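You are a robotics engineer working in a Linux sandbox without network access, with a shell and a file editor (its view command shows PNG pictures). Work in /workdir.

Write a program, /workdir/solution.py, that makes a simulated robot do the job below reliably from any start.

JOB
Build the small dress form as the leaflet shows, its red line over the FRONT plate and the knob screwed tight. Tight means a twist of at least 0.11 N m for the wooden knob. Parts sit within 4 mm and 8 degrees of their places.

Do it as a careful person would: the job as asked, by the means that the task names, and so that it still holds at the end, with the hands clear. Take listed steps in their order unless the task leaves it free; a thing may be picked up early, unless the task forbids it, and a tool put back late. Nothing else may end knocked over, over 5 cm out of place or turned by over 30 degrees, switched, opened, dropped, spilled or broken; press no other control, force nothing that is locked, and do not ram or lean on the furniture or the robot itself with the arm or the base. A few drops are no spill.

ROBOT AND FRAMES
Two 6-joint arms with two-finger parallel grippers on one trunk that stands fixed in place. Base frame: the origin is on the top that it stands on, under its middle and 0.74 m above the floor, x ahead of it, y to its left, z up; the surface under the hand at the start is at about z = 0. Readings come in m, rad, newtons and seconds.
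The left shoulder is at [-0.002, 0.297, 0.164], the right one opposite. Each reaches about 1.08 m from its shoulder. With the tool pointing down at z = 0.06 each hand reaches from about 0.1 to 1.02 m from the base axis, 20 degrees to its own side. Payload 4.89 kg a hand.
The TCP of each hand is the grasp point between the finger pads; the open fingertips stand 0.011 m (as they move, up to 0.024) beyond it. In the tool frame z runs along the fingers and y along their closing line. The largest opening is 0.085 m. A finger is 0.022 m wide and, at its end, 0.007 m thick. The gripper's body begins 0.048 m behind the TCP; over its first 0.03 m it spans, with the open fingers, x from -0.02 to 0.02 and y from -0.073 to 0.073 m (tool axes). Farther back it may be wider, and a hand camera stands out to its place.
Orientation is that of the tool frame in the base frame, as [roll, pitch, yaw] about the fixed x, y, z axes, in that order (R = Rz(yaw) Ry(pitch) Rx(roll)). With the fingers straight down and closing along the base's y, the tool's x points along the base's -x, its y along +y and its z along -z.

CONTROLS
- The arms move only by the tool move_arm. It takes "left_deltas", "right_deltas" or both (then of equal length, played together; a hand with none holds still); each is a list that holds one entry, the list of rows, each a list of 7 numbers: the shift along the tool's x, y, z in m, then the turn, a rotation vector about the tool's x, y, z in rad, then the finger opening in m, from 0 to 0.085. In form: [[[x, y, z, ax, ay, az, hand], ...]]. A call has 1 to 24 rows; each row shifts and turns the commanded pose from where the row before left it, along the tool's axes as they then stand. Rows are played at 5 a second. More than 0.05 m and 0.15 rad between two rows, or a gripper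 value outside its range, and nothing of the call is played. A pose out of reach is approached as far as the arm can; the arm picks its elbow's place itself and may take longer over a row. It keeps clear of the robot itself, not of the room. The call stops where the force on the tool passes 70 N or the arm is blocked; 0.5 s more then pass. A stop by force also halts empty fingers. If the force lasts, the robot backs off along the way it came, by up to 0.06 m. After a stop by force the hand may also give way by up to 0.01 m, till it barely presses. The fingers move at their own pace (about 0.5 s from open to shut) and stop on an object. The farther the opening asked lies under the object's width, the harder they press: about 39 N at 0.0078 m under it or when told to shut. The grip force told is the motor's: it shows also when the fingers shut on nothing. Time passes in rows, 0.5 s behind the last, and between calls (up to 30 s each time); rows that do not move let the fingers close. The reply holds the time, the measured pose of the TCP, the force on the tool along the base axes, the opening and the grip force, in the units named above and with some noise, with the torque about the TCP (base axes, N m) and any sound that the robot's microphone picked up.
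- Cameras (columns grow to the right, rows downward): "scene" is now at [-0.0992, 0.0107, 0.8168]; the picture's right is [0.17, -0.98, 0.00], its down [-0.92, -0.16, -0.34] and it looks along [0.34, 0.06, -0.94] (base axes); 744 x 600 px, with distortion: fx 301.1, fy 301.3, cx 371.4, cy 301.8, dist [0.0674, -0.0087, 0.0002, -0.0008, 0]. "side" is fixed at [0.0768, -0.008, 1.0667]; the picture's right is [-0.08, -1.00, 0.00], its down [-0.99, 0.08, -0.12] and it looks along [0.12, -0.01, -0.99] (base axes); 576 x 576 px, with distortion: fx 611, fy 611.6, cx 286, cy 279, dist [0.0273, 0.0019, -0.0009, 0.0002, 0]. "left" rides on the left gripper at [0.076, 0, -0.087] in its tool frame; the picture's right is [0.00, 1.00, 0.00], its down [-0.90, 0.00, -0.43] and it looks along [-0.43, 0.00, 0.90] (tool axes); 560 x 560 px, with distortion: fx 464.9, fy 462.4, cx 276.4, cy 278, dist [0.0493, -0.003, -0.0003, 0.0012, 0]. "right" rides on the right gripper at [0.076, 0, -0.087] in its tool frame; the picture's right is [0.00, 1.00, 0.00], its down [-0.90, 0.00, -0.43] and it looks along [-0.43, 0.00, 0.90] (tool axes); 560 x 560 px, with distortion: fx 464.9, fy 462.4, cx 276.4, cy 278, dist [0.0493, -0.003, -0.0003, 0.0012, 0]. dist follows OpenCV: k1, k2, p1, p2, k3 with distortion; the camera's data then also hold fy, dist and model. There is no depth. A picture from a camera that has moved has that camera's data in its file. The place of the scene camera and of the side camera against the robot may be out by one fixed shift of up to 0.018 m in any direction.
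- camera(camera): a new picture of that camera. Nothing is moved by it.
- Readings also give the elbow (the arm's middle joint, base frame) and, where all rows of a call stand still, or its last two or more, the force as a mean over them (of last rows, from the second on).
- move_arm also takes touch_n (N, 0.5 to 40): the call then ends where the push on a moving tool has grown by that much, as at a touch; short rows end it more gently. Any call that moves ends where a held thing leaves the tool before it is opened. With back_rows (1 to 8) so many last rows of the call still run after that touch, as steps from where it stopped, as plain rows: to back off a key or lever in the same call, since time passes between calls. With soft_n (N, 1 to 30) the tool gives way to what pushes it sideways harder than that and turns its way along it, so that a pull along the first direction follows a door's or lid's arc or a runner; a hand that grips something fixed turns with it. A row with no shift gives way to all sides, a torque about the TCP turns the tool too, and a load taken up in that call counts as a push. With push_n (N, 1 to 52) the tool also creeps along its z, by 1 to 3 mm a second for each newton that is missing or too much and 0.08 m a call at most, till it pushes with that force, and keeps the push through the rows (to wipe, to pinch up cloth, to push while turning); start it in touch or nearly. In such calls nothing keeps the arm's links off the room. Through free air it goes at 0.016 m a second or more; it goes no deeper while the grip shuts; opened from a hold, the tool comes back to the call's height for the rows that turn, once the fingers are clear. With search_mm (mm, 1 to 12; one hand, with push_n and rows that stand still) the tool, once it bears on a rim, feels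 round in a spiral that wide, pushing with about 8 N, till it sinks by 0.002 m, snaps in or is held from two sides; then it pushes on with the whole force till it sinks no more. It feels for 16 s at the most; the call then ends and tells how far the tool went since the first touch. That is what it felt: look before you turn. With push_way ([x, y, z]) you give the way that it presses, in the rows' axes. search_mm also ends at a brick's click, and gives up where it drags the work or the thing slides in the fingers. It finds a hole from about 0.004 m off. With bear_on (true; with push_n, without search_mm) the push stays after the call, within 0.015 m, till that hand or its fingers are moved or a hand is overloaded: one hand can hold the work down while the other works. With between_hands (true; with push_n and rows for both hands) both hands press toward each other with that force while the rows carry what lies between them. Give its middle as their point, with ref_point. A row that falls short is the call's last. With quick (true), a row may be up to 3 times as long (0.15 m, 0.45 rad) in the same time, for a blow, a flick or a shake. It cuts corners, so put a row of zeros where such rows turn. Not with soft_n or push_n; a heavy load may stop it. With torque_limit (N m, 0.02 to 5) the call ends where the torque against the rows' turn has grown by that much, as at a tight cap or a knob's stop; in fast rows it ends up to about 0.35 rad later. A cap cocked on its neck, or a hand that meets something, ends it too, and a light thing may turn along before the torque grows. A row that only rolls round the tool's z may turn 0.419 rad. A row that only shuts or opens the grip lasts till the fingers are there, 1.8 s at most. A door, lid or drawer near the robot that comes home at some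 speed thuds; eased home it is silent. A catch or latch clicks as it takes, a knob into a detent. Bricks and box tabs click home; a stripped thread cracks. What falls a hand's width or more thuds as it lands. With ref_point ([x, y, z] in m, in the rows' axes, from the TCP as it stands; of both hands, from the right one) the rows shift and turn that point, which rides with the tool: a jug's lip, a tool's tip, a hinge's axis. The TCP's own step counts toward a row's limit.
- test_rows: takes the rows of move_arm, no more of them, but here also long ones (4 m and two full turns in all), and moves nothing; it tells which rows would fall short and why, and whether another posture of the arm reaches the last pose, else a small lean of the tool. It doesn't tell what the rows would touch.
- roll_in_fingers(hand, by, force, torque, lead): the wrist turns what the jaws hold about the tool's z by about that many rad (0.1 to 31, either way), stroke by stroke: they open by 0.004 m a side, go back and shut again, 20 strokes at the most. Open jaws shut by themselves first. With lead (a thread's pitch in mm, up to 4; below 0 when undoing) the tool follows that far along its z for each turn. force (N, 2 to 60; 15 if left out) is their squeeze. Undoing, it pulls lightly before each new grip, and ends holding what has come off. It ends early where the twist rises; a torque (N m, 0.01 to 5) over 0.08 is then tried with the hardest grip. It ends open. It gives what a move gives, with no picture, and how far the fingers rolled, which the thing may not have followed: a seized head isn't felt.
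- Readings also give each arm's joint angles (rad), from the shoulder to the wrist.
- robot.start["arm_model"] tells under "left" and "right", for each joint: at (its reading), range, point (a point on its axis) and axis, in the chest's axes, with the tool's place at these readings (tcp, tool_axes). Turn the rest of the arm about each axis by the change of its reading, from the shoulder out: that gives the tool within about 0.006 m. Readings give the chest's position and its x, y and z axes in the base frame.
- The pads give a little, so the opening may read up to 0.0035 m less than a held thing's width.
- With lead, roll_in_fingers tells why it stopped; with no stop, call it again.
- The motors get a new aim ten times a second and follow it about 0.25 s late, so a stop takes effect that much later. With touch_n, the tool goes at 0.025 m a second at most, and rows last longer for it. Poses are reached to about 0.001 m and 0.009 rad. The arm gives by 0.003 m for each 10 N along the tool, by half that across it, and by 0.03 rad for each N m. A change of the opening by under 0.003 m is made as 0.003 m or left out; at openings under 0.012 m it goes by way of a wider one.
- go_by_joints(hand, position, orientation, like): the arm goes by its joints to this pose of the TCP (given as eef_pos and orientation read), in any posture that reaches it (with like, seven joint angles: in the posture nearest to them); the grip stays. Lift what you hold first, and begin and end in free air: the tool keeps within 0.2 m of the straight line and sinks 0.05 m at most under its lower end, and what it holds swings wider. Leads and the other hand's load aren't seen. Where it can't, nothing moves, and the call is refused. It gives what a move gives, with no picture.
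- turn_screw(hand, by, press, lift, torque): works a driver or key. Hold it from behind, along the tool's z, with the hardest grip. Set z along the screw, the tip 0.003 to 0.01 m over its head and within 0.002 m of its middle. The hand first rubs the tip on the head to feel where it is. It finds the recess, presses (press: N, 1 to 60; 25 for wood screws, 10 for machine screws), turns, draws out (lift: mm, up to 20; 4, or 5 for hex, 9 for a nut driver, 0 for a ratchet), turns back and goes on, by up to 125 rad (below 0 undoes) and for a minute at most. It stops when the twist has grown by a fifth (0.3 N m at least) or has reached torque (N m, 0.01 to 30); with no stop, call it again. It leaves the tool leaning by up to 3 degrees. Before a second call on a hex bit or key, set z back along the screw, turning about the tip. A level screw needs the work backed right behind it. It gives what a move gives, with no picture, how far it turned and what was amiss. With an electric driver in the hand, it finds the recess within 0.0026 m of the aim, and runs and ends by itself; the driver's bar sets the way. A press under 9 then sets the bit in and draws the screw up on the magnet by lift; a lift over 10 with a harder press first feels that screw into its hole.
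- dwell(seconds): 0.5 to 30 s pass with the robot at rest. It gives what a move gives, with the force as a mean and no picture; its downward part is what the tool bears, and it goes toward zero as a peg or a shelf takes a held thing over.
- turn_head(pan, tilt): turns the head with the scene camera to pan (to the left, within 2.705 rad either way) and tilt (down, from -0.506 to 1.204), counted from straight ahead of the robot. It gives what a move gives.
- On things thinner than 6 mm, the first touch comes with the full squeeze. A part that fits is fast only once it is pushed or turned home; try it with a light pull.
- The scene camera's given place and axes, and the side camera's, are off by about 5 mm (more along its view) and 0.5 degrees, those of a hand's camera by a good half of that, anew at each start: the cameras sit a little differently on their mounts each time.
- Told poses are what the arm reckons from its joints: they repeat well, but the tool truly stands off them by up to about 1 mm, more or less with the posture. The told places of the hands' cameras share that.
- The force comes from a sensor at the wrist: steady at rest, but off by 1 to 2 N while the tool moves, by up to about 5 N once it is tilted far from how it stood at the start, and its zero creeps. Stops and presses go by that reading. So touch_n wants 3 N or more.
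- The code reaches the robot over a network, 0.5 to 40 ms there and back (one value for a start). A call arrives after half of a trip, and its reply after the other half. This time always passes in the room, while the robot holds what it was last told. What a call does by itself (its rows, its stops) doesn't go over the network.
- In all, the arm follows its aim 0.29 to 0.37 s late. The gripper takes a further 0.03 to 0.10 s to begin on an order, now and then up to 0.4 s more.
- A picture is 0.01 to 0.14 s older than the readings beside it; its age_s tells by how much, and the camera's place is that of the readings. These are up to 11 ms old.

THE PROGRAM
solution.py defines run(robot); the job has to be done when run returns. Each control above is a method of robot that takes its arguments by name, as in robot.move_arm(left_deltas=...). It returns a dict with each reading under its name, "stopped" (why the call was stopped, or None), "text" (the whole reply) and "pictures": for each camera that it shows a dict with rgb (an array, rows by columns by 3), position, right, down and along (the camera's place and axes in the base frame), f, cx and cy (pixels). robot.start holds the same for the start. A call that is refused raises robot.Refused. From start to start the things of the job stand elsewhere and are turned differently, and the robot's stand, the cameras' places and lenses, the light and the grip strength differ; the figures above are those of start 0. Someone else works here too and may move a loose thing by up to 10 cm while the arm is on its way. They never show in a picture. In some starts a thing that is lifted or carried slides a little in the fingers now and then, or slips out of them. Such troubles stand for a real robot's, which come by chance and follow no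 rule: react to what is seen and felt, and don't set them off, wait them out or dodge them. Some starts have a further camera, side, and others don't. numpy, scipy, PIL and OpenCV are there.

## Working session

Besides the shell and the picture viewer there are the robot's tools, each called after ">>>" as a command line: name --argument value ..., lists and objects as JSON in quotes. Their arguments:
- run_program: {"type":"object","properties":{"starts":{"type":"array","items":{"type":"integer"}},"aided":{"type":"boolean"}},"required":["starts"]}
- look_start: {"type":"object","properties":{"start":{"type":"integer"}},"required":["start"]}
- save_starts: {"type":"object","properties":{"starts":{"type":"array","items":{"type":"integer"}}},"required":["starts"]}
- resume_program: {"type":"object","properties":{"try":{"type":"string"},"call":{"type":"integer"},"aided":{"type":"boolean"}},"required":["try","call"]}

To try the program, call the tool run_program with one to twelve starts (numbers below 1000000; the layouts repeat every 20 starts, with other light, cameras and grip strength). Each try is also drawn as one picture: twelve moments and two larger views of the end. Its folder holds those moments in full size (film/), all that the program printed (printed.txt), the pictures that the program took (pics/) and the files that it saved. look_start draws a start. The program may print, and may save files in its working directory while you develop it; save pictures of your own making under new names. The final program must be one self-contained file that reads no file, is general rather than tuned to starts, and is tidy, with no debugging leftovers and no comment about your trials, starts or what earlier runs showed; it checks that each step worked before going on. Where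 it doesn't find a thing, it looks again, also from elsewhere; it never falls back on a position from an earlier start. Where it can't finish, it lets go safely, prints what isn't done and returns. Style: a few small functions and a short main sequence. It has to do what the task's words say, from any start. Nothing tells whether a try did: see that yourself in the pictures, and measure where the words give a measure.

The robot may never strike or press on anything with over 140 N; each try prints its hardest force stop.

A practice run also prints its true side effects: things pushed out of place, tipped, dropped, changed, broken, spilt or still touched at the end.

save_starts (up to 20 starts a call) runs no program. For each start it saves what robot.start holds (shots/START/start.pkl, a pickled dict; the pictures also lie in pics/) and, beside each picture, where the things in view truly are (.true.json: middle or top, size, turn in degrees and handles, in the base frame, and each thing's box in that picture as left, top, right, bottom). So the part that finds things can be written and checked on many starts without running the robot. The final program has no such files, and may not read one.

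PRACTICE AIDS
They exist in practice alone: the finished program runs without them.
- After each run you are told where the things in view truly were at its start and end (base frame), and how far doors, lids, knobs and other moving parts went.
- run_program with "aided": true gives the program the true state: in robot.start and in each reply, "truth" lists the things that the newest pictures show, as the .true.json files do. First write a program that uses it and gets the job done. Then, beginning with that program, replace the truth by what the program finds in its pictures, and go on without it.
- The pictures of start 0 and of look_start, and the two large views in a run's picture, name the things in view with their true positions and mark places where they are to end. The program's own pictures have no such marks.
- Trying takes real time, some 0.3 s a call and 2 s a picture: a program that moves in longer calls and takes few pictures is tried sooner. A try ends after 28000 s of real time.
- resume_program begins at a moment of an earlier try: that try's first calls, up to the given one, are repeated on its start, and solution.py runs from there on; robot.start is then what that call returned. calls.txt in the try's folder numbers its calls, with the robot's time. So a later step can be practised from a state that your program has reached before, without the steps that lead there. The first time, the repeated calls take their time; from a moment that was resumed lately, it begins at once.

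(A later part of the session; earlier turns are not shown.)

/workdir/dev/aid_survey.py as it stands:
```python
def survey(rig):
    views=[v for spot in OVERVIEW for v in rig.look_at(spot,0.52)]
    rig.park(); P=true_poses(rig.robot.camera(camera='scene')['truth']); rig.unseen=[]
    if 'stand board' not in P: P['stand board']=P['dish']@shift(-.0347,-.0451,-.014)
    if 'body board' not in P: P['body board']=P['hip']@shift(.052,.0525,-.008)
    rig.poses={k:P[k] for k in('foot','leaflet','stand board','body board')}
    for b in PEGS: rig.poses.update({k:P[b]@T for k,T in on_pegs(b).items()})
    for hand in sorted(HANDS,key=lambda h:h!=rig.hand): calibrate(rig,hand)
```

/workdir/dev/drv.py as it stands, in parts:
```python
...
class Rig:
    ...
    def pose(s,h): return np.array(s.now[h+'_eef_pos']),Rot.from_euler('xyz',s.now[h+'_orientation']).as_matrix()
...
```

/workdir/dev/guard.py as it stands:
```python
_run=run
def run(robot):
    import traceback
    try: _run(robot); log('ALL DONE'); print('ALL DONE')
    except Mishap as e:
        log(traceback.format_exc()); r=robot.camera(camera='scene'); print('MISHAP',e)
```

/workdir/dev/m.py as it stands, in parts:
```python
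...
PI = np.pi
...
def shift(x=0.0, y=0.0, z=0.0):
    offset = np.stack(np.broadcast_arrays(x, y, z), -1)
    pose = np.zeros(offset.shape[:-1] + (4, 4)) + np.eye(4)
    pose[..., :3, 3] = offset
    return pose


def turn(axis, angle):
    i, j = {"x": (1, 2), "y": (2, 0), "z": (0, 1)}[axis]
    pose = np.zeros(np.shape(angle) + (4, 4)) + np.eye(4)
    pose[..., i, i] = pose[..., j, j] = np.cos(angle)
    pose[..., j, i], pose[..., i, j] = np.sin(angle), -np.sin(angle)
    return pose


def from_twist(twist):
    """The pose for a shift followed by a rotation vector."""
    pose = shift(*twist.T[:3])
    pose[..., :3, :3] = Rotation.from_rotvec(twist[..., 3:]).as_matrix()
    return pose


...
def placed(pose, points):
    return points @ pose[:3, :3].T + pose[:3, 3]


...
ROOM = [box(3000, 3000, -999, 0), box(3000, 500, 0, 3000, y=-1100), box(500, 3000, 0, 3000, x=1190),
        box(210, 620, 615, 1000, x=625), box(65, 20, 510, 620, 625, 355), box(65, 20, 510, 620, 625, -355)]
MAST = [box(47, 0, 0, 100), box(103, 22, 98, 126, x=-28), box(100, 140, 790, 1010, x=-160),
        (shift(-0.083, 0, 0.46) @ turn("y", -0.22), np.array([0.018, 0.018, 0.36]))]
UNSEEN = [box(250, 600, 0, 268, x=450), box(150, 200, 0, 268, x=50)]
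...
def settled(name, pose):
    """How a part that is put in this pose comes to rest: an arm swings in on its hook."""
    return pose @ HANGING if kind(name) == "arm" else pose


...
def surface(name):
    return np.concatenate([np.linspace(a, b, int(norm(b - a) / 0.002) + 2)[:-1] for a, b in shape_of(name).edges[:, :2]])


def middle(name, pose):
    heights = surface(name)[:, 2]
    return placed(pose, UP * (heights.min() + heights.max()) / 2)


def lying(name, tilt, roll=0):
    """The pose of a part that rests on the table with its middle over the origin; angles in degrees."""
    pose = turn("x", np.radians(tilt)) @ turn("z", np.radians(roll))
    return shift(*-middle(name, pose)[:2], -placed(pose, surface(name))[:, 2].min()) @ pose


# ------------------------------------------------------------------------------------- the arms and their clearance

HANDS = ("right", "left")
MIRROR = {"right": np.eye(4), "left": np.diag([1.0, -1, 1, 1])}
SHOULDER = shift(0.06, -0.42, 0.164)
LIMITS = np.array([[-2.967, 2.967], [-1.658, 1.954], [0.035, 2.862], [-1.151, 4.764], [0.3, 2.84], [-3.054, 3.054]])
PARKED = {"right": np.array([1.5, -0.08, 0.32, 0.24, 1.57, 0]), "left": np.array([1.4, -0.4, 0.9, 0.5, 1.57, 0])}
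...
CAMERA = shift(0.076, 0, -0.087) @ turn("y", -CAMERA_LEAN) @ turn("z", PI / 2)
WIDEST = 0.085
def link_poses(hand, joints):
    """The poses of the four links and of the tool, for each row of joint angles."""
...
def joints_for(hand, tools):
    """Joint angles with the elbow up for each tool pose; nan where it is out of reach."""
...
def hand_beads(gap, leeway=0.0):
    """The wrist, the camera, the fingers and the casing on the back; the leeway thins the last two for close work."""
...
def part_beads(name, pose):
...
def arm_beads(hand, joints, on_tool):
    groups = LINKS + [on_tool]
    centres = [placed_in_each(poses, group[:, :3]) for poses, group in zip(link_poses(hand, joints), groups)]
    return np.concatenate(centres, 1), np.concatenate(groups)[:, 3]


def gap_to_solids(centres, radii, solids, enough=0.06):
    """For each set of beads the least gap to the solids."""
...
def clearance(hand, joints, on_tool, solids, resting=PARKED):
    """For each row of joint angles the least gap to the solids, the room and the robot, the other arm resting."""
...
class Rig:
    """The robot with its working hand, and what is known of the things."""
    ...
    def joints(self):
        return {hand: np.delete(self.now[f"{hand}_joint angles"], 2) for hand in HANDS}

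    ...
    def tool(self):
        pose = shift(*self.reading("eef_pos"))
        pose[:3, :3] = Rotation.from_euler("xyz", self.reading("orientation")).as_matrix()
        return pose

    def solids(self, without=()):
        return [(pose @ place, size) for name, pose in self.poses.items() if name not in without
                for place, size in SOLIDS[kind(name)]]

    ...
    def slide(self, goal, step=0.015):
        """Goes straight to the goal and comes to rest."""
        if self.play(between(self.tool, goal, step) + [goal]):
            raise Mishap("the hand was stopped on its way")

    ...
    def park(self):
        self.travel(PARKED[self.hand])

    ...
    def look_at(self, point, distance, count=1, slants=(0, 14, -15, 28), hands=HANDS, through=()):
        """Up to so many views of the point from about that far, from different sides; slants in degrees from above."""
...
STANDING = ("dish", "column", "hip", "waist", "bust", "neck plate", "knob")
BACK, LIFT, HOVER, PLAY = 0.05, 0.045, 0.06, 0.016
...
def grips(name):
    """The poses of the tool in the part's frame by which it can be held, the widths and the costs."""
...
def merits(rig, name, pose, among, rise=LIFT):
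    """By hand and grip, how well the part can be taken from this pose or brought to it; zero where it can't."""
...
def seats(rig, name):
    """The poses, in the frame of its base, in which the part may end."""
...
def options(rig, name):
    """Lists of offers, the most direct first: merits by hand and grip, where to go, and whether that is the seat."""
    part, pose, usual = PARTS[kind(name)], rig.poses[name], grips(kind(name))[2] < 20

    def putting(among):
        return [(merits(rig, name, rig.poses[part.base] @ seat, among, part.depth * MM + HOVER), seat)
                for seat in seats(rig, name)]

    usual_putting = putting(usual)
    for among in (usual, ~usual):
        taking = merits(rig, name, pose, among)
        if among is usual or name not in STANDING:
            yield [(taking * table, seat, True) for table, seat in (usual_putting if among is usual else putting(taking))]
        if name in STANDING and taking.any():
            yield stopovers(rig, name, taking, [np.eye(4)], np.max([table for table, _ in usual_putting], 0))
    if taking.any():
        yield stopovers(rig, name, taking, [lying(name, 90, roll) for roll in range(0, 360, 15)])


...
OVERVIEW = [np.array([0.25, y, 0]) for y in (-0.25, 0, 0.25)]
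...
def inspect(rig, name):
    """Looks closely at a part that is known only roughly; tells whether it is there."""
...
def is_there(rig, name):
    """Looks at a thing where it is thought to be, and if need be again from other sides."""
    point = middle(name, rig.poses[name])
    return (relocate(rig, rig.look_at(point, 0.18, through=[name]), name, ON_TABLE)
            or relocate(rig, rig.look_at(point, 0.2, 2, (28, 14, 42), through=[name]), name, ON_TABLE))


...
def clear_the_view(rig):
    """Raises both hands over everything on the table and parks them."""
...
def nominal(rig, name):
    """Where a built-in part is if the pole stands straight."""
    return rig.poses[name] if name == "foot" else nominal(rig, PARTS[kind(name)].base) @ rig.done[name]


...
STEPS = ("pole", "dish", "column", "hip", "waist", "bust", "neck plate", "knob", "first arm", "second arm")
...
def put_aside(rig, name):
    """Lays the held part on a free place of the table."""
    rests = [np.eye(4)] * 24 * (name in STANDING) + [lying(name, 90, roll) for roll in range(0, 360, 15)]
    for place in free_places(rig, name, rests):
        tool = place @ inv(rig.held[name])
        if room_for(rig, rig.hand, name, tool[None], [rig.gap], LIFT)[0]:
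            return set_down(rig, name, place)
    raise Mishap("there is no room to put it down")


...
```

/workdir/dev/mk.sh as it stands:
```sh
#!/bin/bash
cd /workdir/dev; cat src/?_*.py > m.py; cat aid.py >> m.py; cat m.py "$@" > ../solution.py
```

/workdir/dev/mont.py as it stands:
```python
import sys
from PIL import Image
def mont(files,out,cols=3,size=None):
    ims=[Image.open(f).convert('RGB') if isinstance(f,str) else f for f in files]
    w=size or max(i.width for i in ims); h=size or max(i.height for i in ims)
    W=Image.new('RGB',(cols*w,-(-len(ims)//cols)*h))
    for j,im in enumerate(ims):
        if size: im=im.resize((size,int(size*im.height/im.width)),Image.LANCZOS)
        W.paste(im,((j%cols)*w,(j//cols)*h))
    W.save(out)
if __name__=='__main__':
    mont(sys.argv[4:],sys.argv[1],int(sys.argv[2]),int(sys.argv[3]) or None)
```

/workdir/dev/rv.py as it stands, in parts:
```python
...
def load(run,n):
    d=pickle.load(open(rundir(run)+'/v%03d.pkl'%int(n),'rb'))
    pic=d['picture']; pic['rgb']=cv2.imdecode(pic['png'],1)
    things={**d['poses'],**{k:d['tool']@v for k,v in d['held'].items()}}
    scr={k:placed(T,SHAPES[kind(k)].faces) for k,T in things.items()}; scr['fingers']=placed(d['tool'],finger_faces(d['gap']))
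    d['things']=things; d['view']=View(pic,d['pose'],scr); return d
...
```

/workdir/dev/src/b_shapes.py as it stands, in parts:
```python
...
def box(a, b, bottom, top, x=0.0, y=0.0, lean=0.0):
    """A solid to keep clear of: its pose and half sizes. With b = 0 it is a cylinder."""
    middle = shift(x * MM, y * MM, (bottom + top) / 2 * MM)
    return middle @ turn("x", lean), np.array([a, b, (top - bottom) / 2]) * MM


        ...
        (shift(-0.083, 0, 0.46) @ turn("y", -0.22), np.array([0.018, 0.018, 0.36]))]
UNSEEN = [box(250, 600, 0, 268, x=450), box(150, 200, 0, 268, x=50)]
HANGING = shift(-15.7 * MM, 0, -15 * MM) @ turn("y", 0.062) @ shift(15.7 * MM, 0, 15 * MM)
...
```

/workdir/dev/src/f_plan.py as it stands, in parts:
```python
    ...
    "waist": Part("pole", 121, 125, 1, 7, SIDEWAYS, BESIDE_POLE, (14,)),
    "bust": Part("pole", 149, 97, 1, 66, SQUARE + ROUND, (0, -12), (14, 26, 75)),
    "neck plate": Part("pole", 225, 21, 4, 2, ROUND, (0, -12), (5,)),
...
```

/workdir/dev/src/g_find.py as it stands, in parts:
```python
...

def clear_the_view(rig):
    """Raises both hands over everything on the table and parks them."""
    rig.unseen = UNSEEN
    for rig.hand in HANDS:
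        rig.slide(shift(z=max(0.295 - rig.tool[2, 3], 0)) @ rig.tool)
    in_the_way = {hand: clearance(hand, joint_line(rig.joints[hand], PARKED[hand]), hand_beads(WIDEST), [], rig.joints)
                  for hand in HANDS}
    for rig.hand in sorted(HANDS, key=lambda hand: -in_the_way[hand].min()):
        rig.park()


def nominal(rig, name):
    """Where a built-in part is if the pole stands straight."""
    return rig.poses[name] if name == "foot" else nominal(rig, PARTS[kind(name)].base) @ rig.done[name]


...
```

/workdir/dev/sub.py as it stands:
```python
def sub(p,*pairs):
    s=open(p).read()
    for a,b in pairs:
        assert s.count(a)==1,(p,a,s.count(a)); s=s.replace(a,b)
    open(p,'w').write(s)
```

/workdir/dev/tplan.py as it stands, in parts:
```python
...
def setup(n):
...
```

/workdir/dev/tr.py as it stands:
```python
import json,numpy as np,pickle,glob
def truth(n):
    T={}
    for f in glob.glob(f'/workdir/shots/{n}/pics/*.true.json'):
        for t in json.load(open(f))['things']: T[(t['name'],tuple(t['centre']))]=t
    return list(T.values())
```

```bash
cd /workdir/dev; python3 - <<'E'
from sub import sub
sub('src/f_plan.py',('(0, -12), (14, 26, 75))','(0, -12), (12, 26, 75))'))
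E
./mk.sh aid_survey.py guard.py; cat > t12.py <<'E'
# kinematic fake robot: clear_the_view + overview
from tplan import *
class Fake:
    def __init__(s,n):
        s.start=pickle.load(open(f'../shots/{n}/start.pkl','rb')); s.now=dict(s.start); s.least=1; s.rows=0
    def move_arm(s,left_deltas=None,right_deltas=None,**o):
        hand='left' if left_deltas else 'right'; rows=(left_deltas or right_deltas)[0]
        T=shift(*s.now[hand+'_eef_pos']); T[:3,:3]=Rotation.from_euler('xyz',s.now[hand+'_orientation']).as_matrix()
        for r in rows:
            assert norm(r[:3])<=.05 and norm(r[3:6])<=.15,r
            T=T@from_twist(np.array(r[:6])); q=joints_for(hand,T)[0]; s.rows+=1
            J={h:np.delete(s.now[h+'_joint angles'],2) for h in HANDS}
            s.least=min(s.least,clearance(hand,q,hand_beads(WIDEST),s.solids,J)[0])
        s.now=dict(s.now); s.now[hand+'_eef_pos']=T[:3,3]; s.now[hand+'_orientation']=Rotation.from_matrix(T[:3,:3]).as_euler('xyz'); s.now[hand+'_joint angles']=np.insert(q,2,0); s.now['stopped']=None
        return s.now
for n in map(int,sys.argv[1:]):
    try: f=Fake(n)
    except Exception as e: print(n,'none'); continue
    f.solids=setup(n).solids(); rig=Rig(f); t=time.time(); rig.snap=lambda:type('V',(),dict(pose=rig.tool@CAMERA))
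    try:
        clear_the_view(rig); a=f.rows; o=[]
        for spot in OVERVIEW: v=rig.look_at(spot,.52); o.append((rig.hand,np.round(v[0].pose[:3,3],2).tolist()))
        print(n,a,f.rows,'%.1f'%(f.least*1000),o if n<3 else '','%.0fs'%(time.time()-t))
    except Mishap as e: print(n,'MISHAP',e,rig.hand,rig.tool[:3,3])
E
export OMP_NUM_THREADS=1; (timeout 500 python3 tplan.py 0 > o1.txt 2>&1 &) ; timeout 500 python3 t12.py $(seq 0 39) | paste -sd'|' ; sleep 20; cat o1.txt
```

```text
0 MISHAP there is no free way for the arm right [ 0.443 -0.344  0.295]|1 MISHAP there is no free way for the arm right [ 0.386 -0.276  0.295]|2 MISHAP there is no free way for the arm right [ 0.291 -0.257  0.295]|3 MISHAP there is no free way for the arm left [0.56  0.037 0.295]|4 MISHAP there is no free way for the arm right [ 0.288 -0.26   0.325]|5 MISHAP there is no free way for the arm right [ 0.299 -0.249  0.295]|6 MISHAP there is no free way for the arm left [0.474 0.022 0.295]|7 MISHAP there is no free way for the arm right [ 0.289 -0.259  0.295]|8 MISHAP there is no free way for the arm right [ 0.278 -0.271  0.32 ]|9 MISHAP there is no free way for the arm right [ 0.513 -0.282  0.295]|10 MISHAP there is no free way for the arm right [ 0.373 -0.294  0.295]|11 MISHAP there is no free way for the arm left [0.61  0.073 0.295]|12 MISHAP there is no free way for the arm right [ 0.635 -0.135  0.295]|13 MISHAP there is no free way for the arm right [ 0.385 -0.407  0.295]|14 MISHAP there is no free way for the arm right [ 0.28  -0.27   0.295]|15 MISHAP there is no free way for the arm right [ 0.364 -0.305  0.359]|16 MISHAP there is no free way for the arm left [ 0.56  -0.011  0.295]|17 MISHAP there is no free way for the arm right [ 0.281 -0.267  0.331]|18 MISHAP there is no free way for the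 arm right [ 0.28  -0.27   0.357]|19 69 103 -36.4  2s|20 MISHAP there is no free way for the arm right [ 0.373 -0.294  0.335]|21 MISHAP there is no free way for the arm right [ 0.375 -0.291  0.295]|22 68 106 1.2  3s|23 63 97 -8.3  3s|24 MISHAP there is no free way for the arm right [ 0.282 -0.267  0.295]|25 MISHAP there is no free way for the arm right [ 0.393 -0.266  0.295]|26 none|27 MISHAP there is no free way for the arm right [ 0.298 -0.249  0.295]|28 MISHAP there is no free way for the arm left [ 0.473 -0.036  0.295]|29 MISHAP there is no free way for the arm left [ 0.474 -0.01   0.295]|30 MISHAP there is no free way for the arm right [ 0.282 -0.268  0.295]|31 MISHAP there is no free way for the arm right [ 0.363 -0.306  0.302]|32 MISHAP there is no free way for the arm left [ 0.475 -0.027  0.295]|33 MISHAP there is no free way for the arm right [ 0.379 -0.414  0.35 ]|34 MISHAP there is no free way for the arm left [ 0.56  -0.027  0.295]|35 MISHAP there is no free way for the arm left [0.474 0.016 0.296]|36 MISHAP there is no free way for the arm right [ 0.364 -0.305  0.345]|37 62 100 -5.0  3s|38 MISHAP there is no free way for the arm right [ 0.3   -0.248  0.295]|39 MISHAP there is no free way for the arm left [0.55  0.11  0.299]
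0 pole r180/-35|dish r348/-37|colu l101/-37|hip l92/-36|wais r92/30|bust r3/-75* >0.39,-0.40L|bust l335/60* >0.28,0.41|bust l93/0|neck r191/0|knob l281/0|firs l106/0|seco l77/0 111s
```

```bash
cd /workdir/dev; export OMP_NUM_THREADS=1; cat > t13.py <<'E'
from tplan import *
for h in HANDS:
    print(h,link_poses(h,PARKED[h])[-1][0][:3,3],clearance(h,PARKED[h],hand_beads(WIDEST),[])*1000,[clearance(h,PARKED[h],hand_beads(WIDEST),[u])*1000 for u in UNSEEN])
for n in (0,1,3,19,23,37):
    rig=setup(n)
    for h in HANDS:
        rig.hand=h; T=shift(z=max(0.295-rig.tool[2,3],0))@rig.tool; q=joints_for(h,T)[0]
        c,r=arm_beads(h,q[None],hand_beads(WIDEST))
        k=[int(np.argmin([gap_to_solids(c[:,i:i+1],r[i:i+1],[u])[0] for i in range(5,len(r))]))+5 for u in UNSEEN]
        print(n,h,rig.tool[:3,3],q,clearance(h,q,hand_beads(WIDEST),[],rig.joints)*1000,[clearance(h,q,hand_beads(WIDEST),[u],rig.joints)*1000 for u in UNSEEN],k,clearance(h,PARKED[h],hand_beads(WIDEST),[],rig.joints)*1000)
E
python3 t13.py
```

```text
right [-0.063 -0.252  0.726] [48.] [array([48.]), array([48.])]
left [-0.051  0.277  0.657] [48.] [array([48.]), array([48.])]
0 right [ 0.443 -0.344  0.264] [-0.155 -0.297  1.953  1.656  1.57  -0.157] [12.] [array([12.]), array([7.806])] [110, 8] [48.]
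0 left [0.371 0.113 0.354] [ 0.467 -0.179  1.714  1.536  1.569  0.466] [0.799] [array([0.799]), array([0.799])] [5, 8] [48.]
1 right [ 0.386 -0.276  0.27 ] [ 0.027 -0.39   2.011  1.62   1.567  0.026] [19.026] [array([15.843]), array([6.053])] [110, 8] [48.]
1 left [0.384 0.063 0.338] [ 0.553 -0.069  1.661  1.594  1.569  0.554] [-9.11] [array([-9.11]), array([-9.11])] [75, 8] [48.]
3 right [ 0.635 -0.135  0.272] [0.25  0.329 1.317 1.645 1.572 0.249] [-8.041] [array([-8.041]), array([-8.041])] [75, 8] [48.]
3 left [0.56  0.037 0.267] [0.438 0.297 1.359 1.657 1.569 0.439] [12.] [array([12.]), array([12.])] [75, 8] [48.]
19 right [ 0.653 -0.282  0.273] [0.007 0.246 1.425 1.673 1.57  0.005] [-36.425] [array([-36.425]), array([-36.425])] [111, 8] [48.]
19 left [0.473 0.038 0.301] [0.505 0.133 1.544 1.678 1.57  0.504] [5.5] [array([5.5]), array([5.5])] [75, 8] [48.]
23 right [ 0.635 -0.135  0.272] [0.249 0.328 1.317 1.645 1.571 0.249] [-8.304] [array([-8.304]), array([-8.304])] [75, 8] [48.]
23 left [ 0.388 -0.016  0.27 ] [0.678 0.096 1.603 1.697 1.571 0.678] [18.11] [array([15.985]), array([18.11])] [110, 8] [48.]
37 right [ 0.31  -0.233  0.292] [ 0.198 -0.515  2.077  1.561  1.57   0.197] [48.] [array([15.976]), array([8.938])] [110, 8] [48.]
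37 left [0.641 0.09  0.283] [0.315 0.394 1.227 1.62  1.571 0.315] [-5.004] [array([-5.004]), array([-5.004])] [110, 8] [48.]
```

```bash
cd /workdir/dev; export OMP_NUM_THREADS=1; cat > t13.py <<'E'
from tplan import *
for n in range(40):
    if n==26: continue
    rig=setup(n)
    for h in HANDS:
        rig.hand=h; out=[]
        for T in (rig.tool,shift(z=max(0.295-rig.tool[2,3],0))@rig.tool):
            q=joints_for(h,T)[0]; c,r=arm_beads(h,q[None],hand_beads(WIDEST))
            g=[gap_to_solids(c[:,5:],r[5:],[u])[0] for u in ROOM]; u=ROOM[int(np.argmin(g))]
            k=int(np.argmin([gap_to_solids(c[:,i:i+1],r[i:i+1],[u])[0] for i in range(5,len(r))]))+5
            out.append((clearance(h,q,hand_beads(WIDEST),[],rig.joints)[0]*1000,min(g)*1000,np.argmin(g),k,c[0,k],r[k]))
        if out[1][0]<6: print(n,h,rig.tool[:3,3],'%.0f -> %.0f'%(out[0][0],out[1][0]),'room %.0f solid %d bead %d'%out[1][1:4],out[1][4],'%.3f'%out[1][5])
E
python3 t13.py
```

```text
0 left [0.371 0.113 0.354] 1 -> 1 room 1 solid 3 bead 43 [0.371 0.113 0.619] 0.043
1 left [0.384 0.063 0.338] -9 -> -9 room -9 solid 3 bead 43 [0.383 0.063 0.602] 0.043
2 left [0.386 0.048 0.33 ] -7 -> -7 room -7 solid 3 bead 43 [0.386 0.048 0.595] 0.043
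3 right [ 0.635 -0.135  0.272] -8 -> -8 room -8 solid 5 bead 33 [ 0.574 -0.3    0.537] 0.043
4 left [ 0.388 -0.001  0.316] 0 -> 0 room 0 solid 3 bead 43 [ 0.388 -0.001  0.581] 0.043
8 left [ 0.558 -0.056  0.31 ] -3 -> -3 room -3 solid 3 bead 43 [ 0.558 -0.055  0.575] 0.043
10 left [0.387 0.038 0.322] -3 -> -3 room -3 solid 3 bead 43 [0.387 0.038 0.587] 0.043
12 right [ 0.635 -0.135  0.272] -8 -> -8 room -8 solid 5 bead 33 [ 0.574 -0.3    0.537] 0.043
12 left [0.388 0.019 0.326] -7 -> -7 room -7 solid 3 bead 43 [0.387 0.019 0.591] 0.043
14 left [0.556 0.071 0.305] 2 -> 2 room 2 solid 3 bead 43 [0.557 0.071 0.57 ] 0.043
15 left [0.384 0.058 0.327] -4 -> -4 room -4 solid 3 bead 43 [0.384 0.058 0.592] 0.043
16 right [ 0.381 -0.283  0.36 ] -9 -> -9 room -9 solid 3 bead 43 [ 0.381 -0.284  0.625] 0.043
18 left [0.382 0.072 0.341] -8 -> -8 room -8 solid 3 bead 43 [0.382 0.072 0.606] 0.043
19 right [ 0.653 -0.282  0.273] -36 -> -36 room -36 solid 5 bead 35 [ 0.553 -0.374  0.537] 0.043
19 left [0.473 0.038 0.301] 6 -> 6 room 6 solid 3 bead 43 [0.473 0.039 0.566] 0.043
20 right [ 0.373 -0.294  0.335] 2 -> 2 room 2 solid 3 bead 43 [ 0.372 -0.294  0.6  ] 0.043
21 left [0.457 0.131 0.312] -5 -> -5 room -5 solid 3 bead 43 [0.456 0.131 0.577] 0.043
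22 left [0.555 0.085 0.306] 1 -> 1 room 1 solid 3 bead 43 [0.555 0.084 0.571] 0.043
23 right [ 0.635 -0.135  0.272] -8 -> -8 room -8 solid 5 bead 33 [ 0.574 -0.3    0.537] 0.043
30 left [0.381 0.075 0.349] -9 -> -9 room -9 solid 3 bead 43 [0.381 0.075 0.614] 0.043
32 right [ 0.635 -0.135  0.273] -8 -> -8 room -8 solid 5 bead 33 [ 0.574 -0.3    0.537] 0.043
33 right [ 0.379 -0.414  0.35 ] -7 -> -7 room -7 solid 3 bead 43 [ 0.379 -0.414  0.615] 0.043
37 left [0.641 0.09  0.283] -5 -> -5 room -5 solid 2 bead 136 [0.69  0.08  0.412] 0.005
39 right [ 0.653 -0.282  0.272] -37 -> -37 room -37 solid 5 bead 35 [ 0.554 -0.373  0.537] 0.043
```

```bash
cd /workdir/dev; export OMP_NUM_THREADS=1; python3 - <<'E'
from sub import sub
sub('src/b_shapes.py',('box(150, 200, 0, 268, x=50)','box(150, 170, 0, 268, x=50)'))
E
./mk.sh aid_survey.py guard.py;  (timeout 550 python3 t12.py $(seq 20 39) > o2.txt &); timeout 550 python3 t12.py $(seq 0 19) | paste -sd'|'; sleep 10; paste -sd'|' o2.txt
```

```text
0 MISHAP there is no free way for the arm right [ 0.443 -0.344  0.295]|1 50 88 -9.1 [('left', [0.23, -0.13, 0.5]), ('left', [0.25, -0.0, 0.52]), ('left', [0.25, 0.25, 0.52])] 1s|2 47 85 -7.4 [('left', [0.23, -0.13, 0.5]), ('left', [0.25, -0.0, 0.52]), ('left', [0.25, 0.25, 0.52])] 1s|3 MISHAP there is no free way for the arm left [0.56  0.037 0.295]|4 46 84 0.4  1s|5 MISHAP there is no free way for the arm left [0.61  0.081 0.295]|6 MISHAP there is no free way for the arm left [0.474 0.022 0.295]|7 MISHAP there is no free way for the arm left [0.557 0.069 0.295]|8 61 99 -2.7  1s|9 MISHAP there is no free way for the arm right [ 0.513 -0.282  0.295]|10 53 91 -3.0  1s|11 MISHAP there is no free way for the arm left [0.61  0.073 0.295]|12 77 111 -8.0  10s|13 MISHAP there is no free way for the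 arm left [0.62  0.061 0.295]|14 59 97 1.9  4s|15 45 83 -4.4  1s|16 MISHAP there is no free way for the arm left [ 0.56  -0.011  0.295]|17 MISHAP there is no free way for the arm left [0.56  0.033 0.295]|18 50 88 -8.5  1s|19 69 103 -36.4  4s
```

```bash
cd /workdir/dev; export OMP_NUM_THREADS=1; pkill -f t12.py; python3 - <<'E'
from sub import sub
s=open('src/g_find.py').read()
a=s.index('def clear_the_view'); b=s.index('def nominal')
s=s[:a]+'''def clear_the_view(rig):
    """Raises each hand over everything on the table, draws it out from under the shelf and parks it."""
    rig.unseen = UNSEEN
    for rig.hand in sorted(HANDS, key=lambda hand: rig.now[f"{hand}_eef_pos"][0]):
        rig.slide(shift(z=max(0.295 - rig.tool[2, 3], 0)) @ rig.tool)
        rig.slide(shift(x=min(0.33 - rig.tool[0, 3], 0)) @ rig.tool, 0.025)
        rig.park()


'''+s[b:]
open('src/g_find.py','w').write(s)
sub('t12.py',("f.solids=setup(n).solids(); rig=Rig(f);","f.solids=setup(n).solids(); rig=Rig(f); c0=min(clearance(h,rig.joints[h],hand_beads(WIDEST),f.solids,rig.joints)[0] for h in HANDS);"),
 ("'%.1f'%(f.least*1000)","'%.0f>%.0f'%(c0*1000,f.least*1000)"),("o if n<3 else ''","''"))
E
./mk.sh aid_survey.py guard.py;  (timeout 300 python3 t12.py $(seq 20 39) > o2.txt &); timeout 300 python3 t12.py $(seq 0 19) | paste -sd'|'; sleep 10; paste -sd'|' o2.txt
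```

```text
0 56 90 1>1  1s|1 54 88 -9>-9  1s|2 52 90 -8>-7  1s|3 74 108 -8>-8  1s|4 51 89 -0>0  1s|5 64 102 26>12  1s|6 59 97 17>12  1s|7 62 100 39>12  1s|8 64 102 -3>-3  1s|9 63 97 28>12  1s|10 53 91 -3>-3  1s|11 66 104 26>12  1s|12 65 99 -8>-8  1s|13 64 102 16>12  1s|14 63 101 1>2  1s|15 51 89 -4>-4  1s|16 64 102 -9>-9  1s|17 64 102 33>12  1s|18 54 92 -9>-8  1s|19 68 102 -37>-36  1s
20 58 96 3>2  1s|21 55 93 -5>-5  1s|22 59 97 0>1  1s|23 67 101 -8>-8  1s|24 59 97 18>12  1s|25 63 101 2>6  1s|26 none|27 60 98 21>12  1s|28 64 98 13>12  1s|29 64 98 13>12  1s|30 52 90 -10>-9  1s|31 65 103 29>12  1s|32 69 103 -8>-8  1s|33 64 102 -6>-7  1s|34 66 104 35>12  1s|35 54 92 12>11  1s|36 60 98 9>8  1s|37 63 101 -5>-5  1s|38 61 99 42>12  1s|39 71 105 -37>-37  1s
```

```bash
cd /workdir/dev; export OMP_NUM_THREADS=1; python3 t10.py | cut -c1-150 | awk '/-----/{f=1} f||/tilt -?(60|45) /' | head -40
```

```text
right 506 head 90 tilt 60 pos [-0.    -5.351 15.089] toolz [ 0.     0.866 -0.5  ] toolx [-0.    -0.5   -0.866] W 0.074 C 21.597447968922083 world z [-
right 507 head 90 tilt 60 pos [-0.    -9.681 17.589] toolz [ 0.     0.866 -0.5  ] toolx [-0.    -0.5   -0.866] W 0.074 C 26.597447968922083 world z [-
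right 508 head 90 tilt 60 pos [ -0.    -13.145  19.589] toolz [ 0.     0.866 -0.5  ] toolx [-0.    -0.5   -0.866] W 0.074 C 30.597447968922083 world z
right 509 head 90 tilt 60 pos [ -0.    -17.475  22.089] toolz [ 0.     0.866 -0.5  ] toolx [-0.    -0.5   -0.866] W 0.074 C 36.37751422129049 world z 
-----
506 tilt 60 [-0.    -5.351 15.089] 0.074 21.6 [32. 22. 32.] [32. -4. 32.] body board
507 tilt 60 [-0.    -9.681 17.589] 0.074 26.6 [32. 27. 32.] [32. -0. 32.] body board
508 tilt 60 [ -0.    -13.145  19.589] 0.074 30.6 [32. 31. 32.] [32.  3. 32.] body board
509 tilt 60 [ -0.    -17.475  22.089] 0.074 36.4 [33. 32. 32.] [33.  7. 32.] body board
510 tilt 60 [ -0.    -21.147  87.209] 0.025 30.4 [22.  4. 24.] [22.  4. 24.] leaflet
511 tilt 45 [ -0.    -14.438  89.438] 0.025 29.5 [-10. -16.  -1.] [-10. -16.  -1.] leaflet
512 tilt 45 [ -0.    -17.267  92.267] 0.025 30.2 [-10. -16.  -1.] [-10. -16.  -1.] leaflet
513 tilt 30 [ -0.    -10.209  92.683] 0.025 25.5 [-43. -44. -40.] [-43. -44. -40.] leaflet
514 tilt 30 [ -0.    -12.209  96.147] 0.025 31.1 [-41. -43. -40.] [-41. -43. -40.] leaflet
609 tilt -30 [ -0.    -10.209  92.683] 0.025 25.5 [-43. -44. -40.] [-43. -44. -40.] leaflet
610 tilt -30 [ -0.    -12.209  96.147] 0.025 31.1 [-41. -43. -40.] [-41. -43. -40.] leaflet
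611 tilt -45 [ -0.    -14.438  89.438] 0.025 29.5 [-19. -16. -15.] [-19. -16. -15.] leaflet
612 tilt -45 [ -0.    -17.267  92.267] 0.025 30.2 [-16. -16. -17.] [-16. -16. -17.] leaflet
613 tilt -60 [-0.    -5.351 15.089] 0.074 21.6 [  6. -13.   8.] [  6. -13.   8.] leaflet
614 tilt -60 [-0.    -9.681 17.589] 0.074 26.6 [  8. -11.  10.] [  8. -11.  10.] leaflet
615 tilt -60 [ -0.    -13.145  19.589] 0.074 30.6 [ 9. -9. 11.] [ 9. -9. 11.] leaflet
616 tilt -60 [ -0.    -17.475  22.089] 0.074 36.4 [11. -7. 13.] [11. -7. 13.] leaflet
617 tilt -60 [ -0.    -21.147  87.209] 0.025 30.4 [-25. -13. -24.] [-25. -13. -24.] leaflet
```

```bash
cd /workdir/dev; export OMP_NUM_THREADS=1; cat > t14.py <<'E'
from tplan import *
rig=setup(0)
for name in STEPS[:5]:
    seat=seats(rig,name)[0]; rig.done[name]=seat; rig.poses[name]=settled(name,nominal(rig,name))
name='bust'; G,W,C=grips(name); taking=merits(rig,name,rig.poses[name],C>=20); t=time.time()
for x,y,yaw in np.random.default_rng(0).uniform([.1,-.52,0],[.56,.5,2*PI],(1500,3)):
    pose=shift(x,y)@turn('z',yaw); part=part_beads(name,pose)
    if gap_to_solids(part[None,:,:3],part[:,3],rig.solids(without=[name])+MAST)[0]>.02:
        th=merits(rig,name,pose,taking)
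        if th.any(): print('%.2f %.2f %.0f'%(x,y,np.degrees(yaw)),np.nonzero(th)[1],'%.4f'%th.max(),end=' | ')
print(time.time()-t)
E
python3 t14.py; python3 mont.py ../pics/a.png 4 400 $(for n in 3 5 7 9 13 17 19 21; do echo ../shots/$n/pics/000_scene.png; done)
```

```text
22.854687213897705
```

View /workdir/pics/a.png

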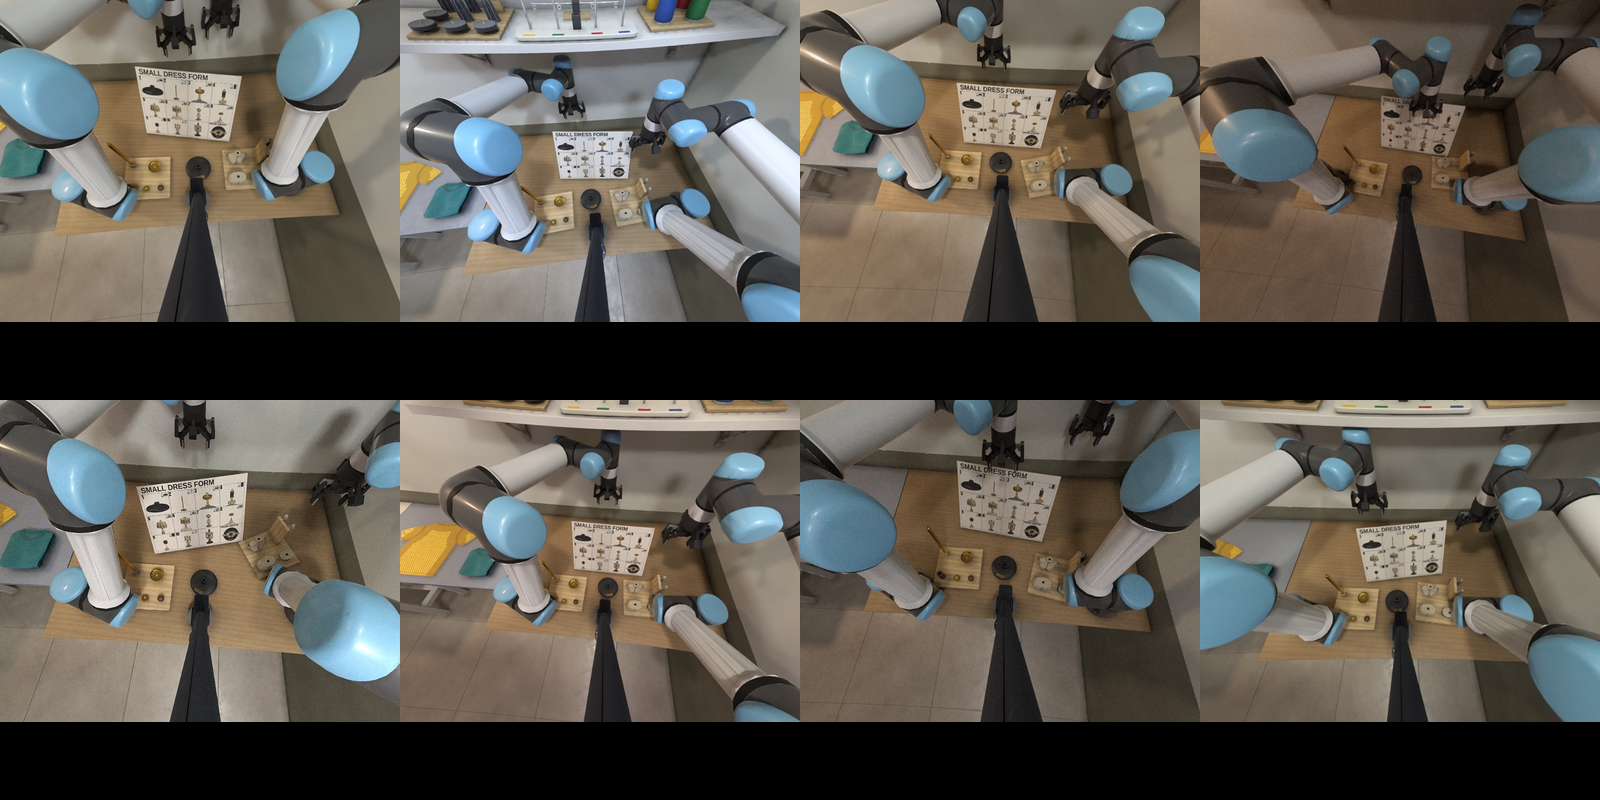

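```bash
cd /workdir/dev; export OMP_NUM_THREADS=1; cat > t14.py <<'E'
from tplan import *
rig=setup(0)
for name in STEPS[:5]:
    seat=seats(rig,name)[0]; rig.done[name]=seat; rig.poses[name]=settled(name,nominal(rig,name))
name='bust'; G,W,C=grips(name); solids=rig.solids(without=[name])
for hand,y in (('right',-.35),('left',.41)):
 for g in (507,):
  for yaw in range(0,360,30):
    T=shift(.32,y)@turn('z',np.radians(yaw))@G[g]
    j=joints_for(hand,np.array([T@shift(z=-BACK),T,shift(z=.045)@T])); on=np.r_[hand_beads(min(W[g]+PLAY,WIDEST),.008),hand_beads(W[g],.008)]
    print(hand,g,yaw,T[:3,2],j[1],clearance(hand,j,on,solids)*1000,clearance(hand,j,on,[])*1000)
E
python3 t14.py
```

```text
right 507 0 [ 0.     0.866 -0.5  ] [-0.985  0.151  2.605  1.792  1.071 -2.821] [-77.695 -45.031 -45.031] [-77.695 -45.031 -45.031]
right 507 30 [-0.433  0.75  -0.5  ] [-0.666  0.305  2.347  1.638  1.243 -2.944] [-96.86  -64.301 -64.301] [-96.86  -64.301 -64.301]
right 507 60 [-0.75   0.433 -0.5  ] [nan nan nan nan nan nan] [-1000. -1000. -1000.] [-1000. -1000. -1000.]
right 507 90 [-0.866  0.    -0.5  ] [nan nan nan nan nan nan] [-1000. -1000. -1000.] [-1000. -1000. -1000.]
right 507 120 [-0.75  -0.433 -0.5  ] [0.1   0.459 2.075 1.528 1.935 2.92 ] [  0.709 -24.291  -0.82 ] [  0.709 -24.291  20.709]
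right 507 150 [-0.433 -0.75  -0.5  ] [0.312 0.409 2.194 1.694 2.191 2.717] [-47.578 -48.911 -43.86 ] [  0.709 -24.291  20.709]
right 507 180 [-0.    -0.866 -0.5  ] [0.487 0.337 2.421 2.077 2.442 2.385] [-20.103 -24.291 -19.186] [  0.709 -24.291  20.709]
right 507 210 [ 0.433 -0.75  -0.5  ] [0.584 0.486 2.73  3.113 2.615 1.69 ] [-39.491 -40.824 -27.802] [  0.709 -24.291  14.646]
right 507 240 [ 0.75  -0.433 -0.5  ] [nan nan nan nan nan nan] [-1000. -1000. -1000.] [-1000. -1000. -1000.]
right 507 270 [ 0.866 -0.    -0.5  ] [nan nan nan nan nan nan] [-1000. -1000. -1000.] [-1000. -1000. -1000.]
right 507 300 [ 0.75   0.433 -0.5  ] [nan nan nan nan nan nan] [-1000. -1000. -1000.] [-1000. -1000. -1000.]
right 507 330 [ 0.433  0.75  -0.5  ] [nan nan nan nan nan nan] [-1000. -1000. -1000.] [-1000. -1000. -1000.]
left 507 0 [ 0.     0.866 -0.5  ] [0.326 0.324 2.568 2.386 2.533 2.165] [ -5.212 -24.291  15.286] [  0.709 -24.291  17.413]
left 507 30 [-0.433  0.75  -0.5  ] [0.171 0.364 2.301 1.828 2.299 2.601] [-41.127 -28.194 -37.97 ] [  0.709 -24.291  20.709]
left 507 60 [-0.75   0.433 -0.5  ] [-0.032  0.429  2.139  1.594  2.045  2.841] [  0.709 -24.291  20.709] [  0.709 -24.291  20.709]
left 507 90 [-0.866  0.    -0.5  ] [nan nan nan nan nan nan] [-1000. -1000. -1000.] [-1000. -1000. -1000.]
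left 507 120 [-0.75  -0.433 -0.5  ] [nan nan nan nan nan nan] [-1000. -1000. -1000.] [-1000. -1000. -1000.]
left 507 150 [-0.433 -0.75  -0.5  ] [nan nan nan nan nan nan] [-1000. -1000. -1000.] [-1000. -1000. -1000.]
left 507 180 [-0.    -0.866 -0.5  ] [-1.091  0.212  2.504  1.723  1.159 -2.887] [  0.709 -24.291  20.709] [  0.709 -24.291  20.709]
left 507 210 [ 0.433 -0.75  -0.5  ] [-1.483  0.004  2.791  1.838  1.05  -2.804] [  0.709 -24.291  -0.82 ] [  0.709 -24.291  -0.82 ]
left 507 240 [ 0.75  -0.433 -0.5  ] [nan nan nan nan nan nan] [-1000. -1000. -1000.] [-1000. -1000. -1000.]
left 507 270 [ 0.866 -0.    -0.5  ] [nan nan nan nan nan nan] [-1000. -1000. -1000.] [-1000. -1000. -1000.]
left 507 300 [ 0.75   0.433 -0.5  ] [nan nan nan nan nan nan] [-1000. -1000. -1000.] [-1000. -1000. -1000.]
left 507 330 [ 0.433  0.75  -0.5  ] [nan nan nan nan nan nan] [-1000. -1000. -1000.] [-1000. -1000. -1000.]
```

```bash
cd /workdir/dev; export OMP_NUM_THREADS=1; python3 - <<'E'
from sub import sub
sub('src/b_shapes.py',('''    return shift(*-middle(name, pose)[:2], -placed(pose, surface(name))[:, 2].min()) @ pose
''','''    return shift(*-middle(name, pose)[:2], -placed(pose, surface(name))[:, 2].min()) @ pose


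def on_its_side(name):
    """The ways in which a part lies still on its side."""
    rests = [lying(name, 90, roll) for roll in range(0, 360, 15)]
    heights = np.array([middle(name, rest)[2] for rest in rests])
    return [rest for rest, height in zip(rests, heights) if height < heights.min() + 0.0005]
'''))
sub('src/f_plan.py',("[lying(name, 90, roll) for roll in range(0, 360, 15)])","on_its_side(name))"))
sub('src/h_job.py',("[np.eye(4)] * 24 * (name in STANDING) + [lying(name, 90, roll) for roll in range(0, 360, 15)]","[np.eye(4)] * 24 * (name in STANDING) + on_its_side(name)"))
sub('src/g_find.py',('''    point = middle(name, rig.poses[name])
    return (relocate''','''    if rig.poses[name][2, 2] < 0.99:
        return inspect(rig, name)
    point = middle(name, rig.poses[name])
    return (relocate'''))
E
./mk.sh aid_survey.py guard.py; python3 -c "
from m import *
for n in STEPS: print(n,len(on_its_side(n)))"; timeout 500 python3 tplan.py 0
```

```text
pole 4
dish 24
column 24
hip 1
waist 2
bust 1
neck plate 24
knob 24
first arm 15
second arm 15
0 pole r180/-35|dish r348/-37|colu l101/-37|hip l92/-36|wais r92/30|bust r3/-75* >0.38,-0.39L|bust r227/60* >0.29,-0.36|bust r272/0|neck r191/0|knob l281/0|firs l106/0|seco l77/0 138s
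```

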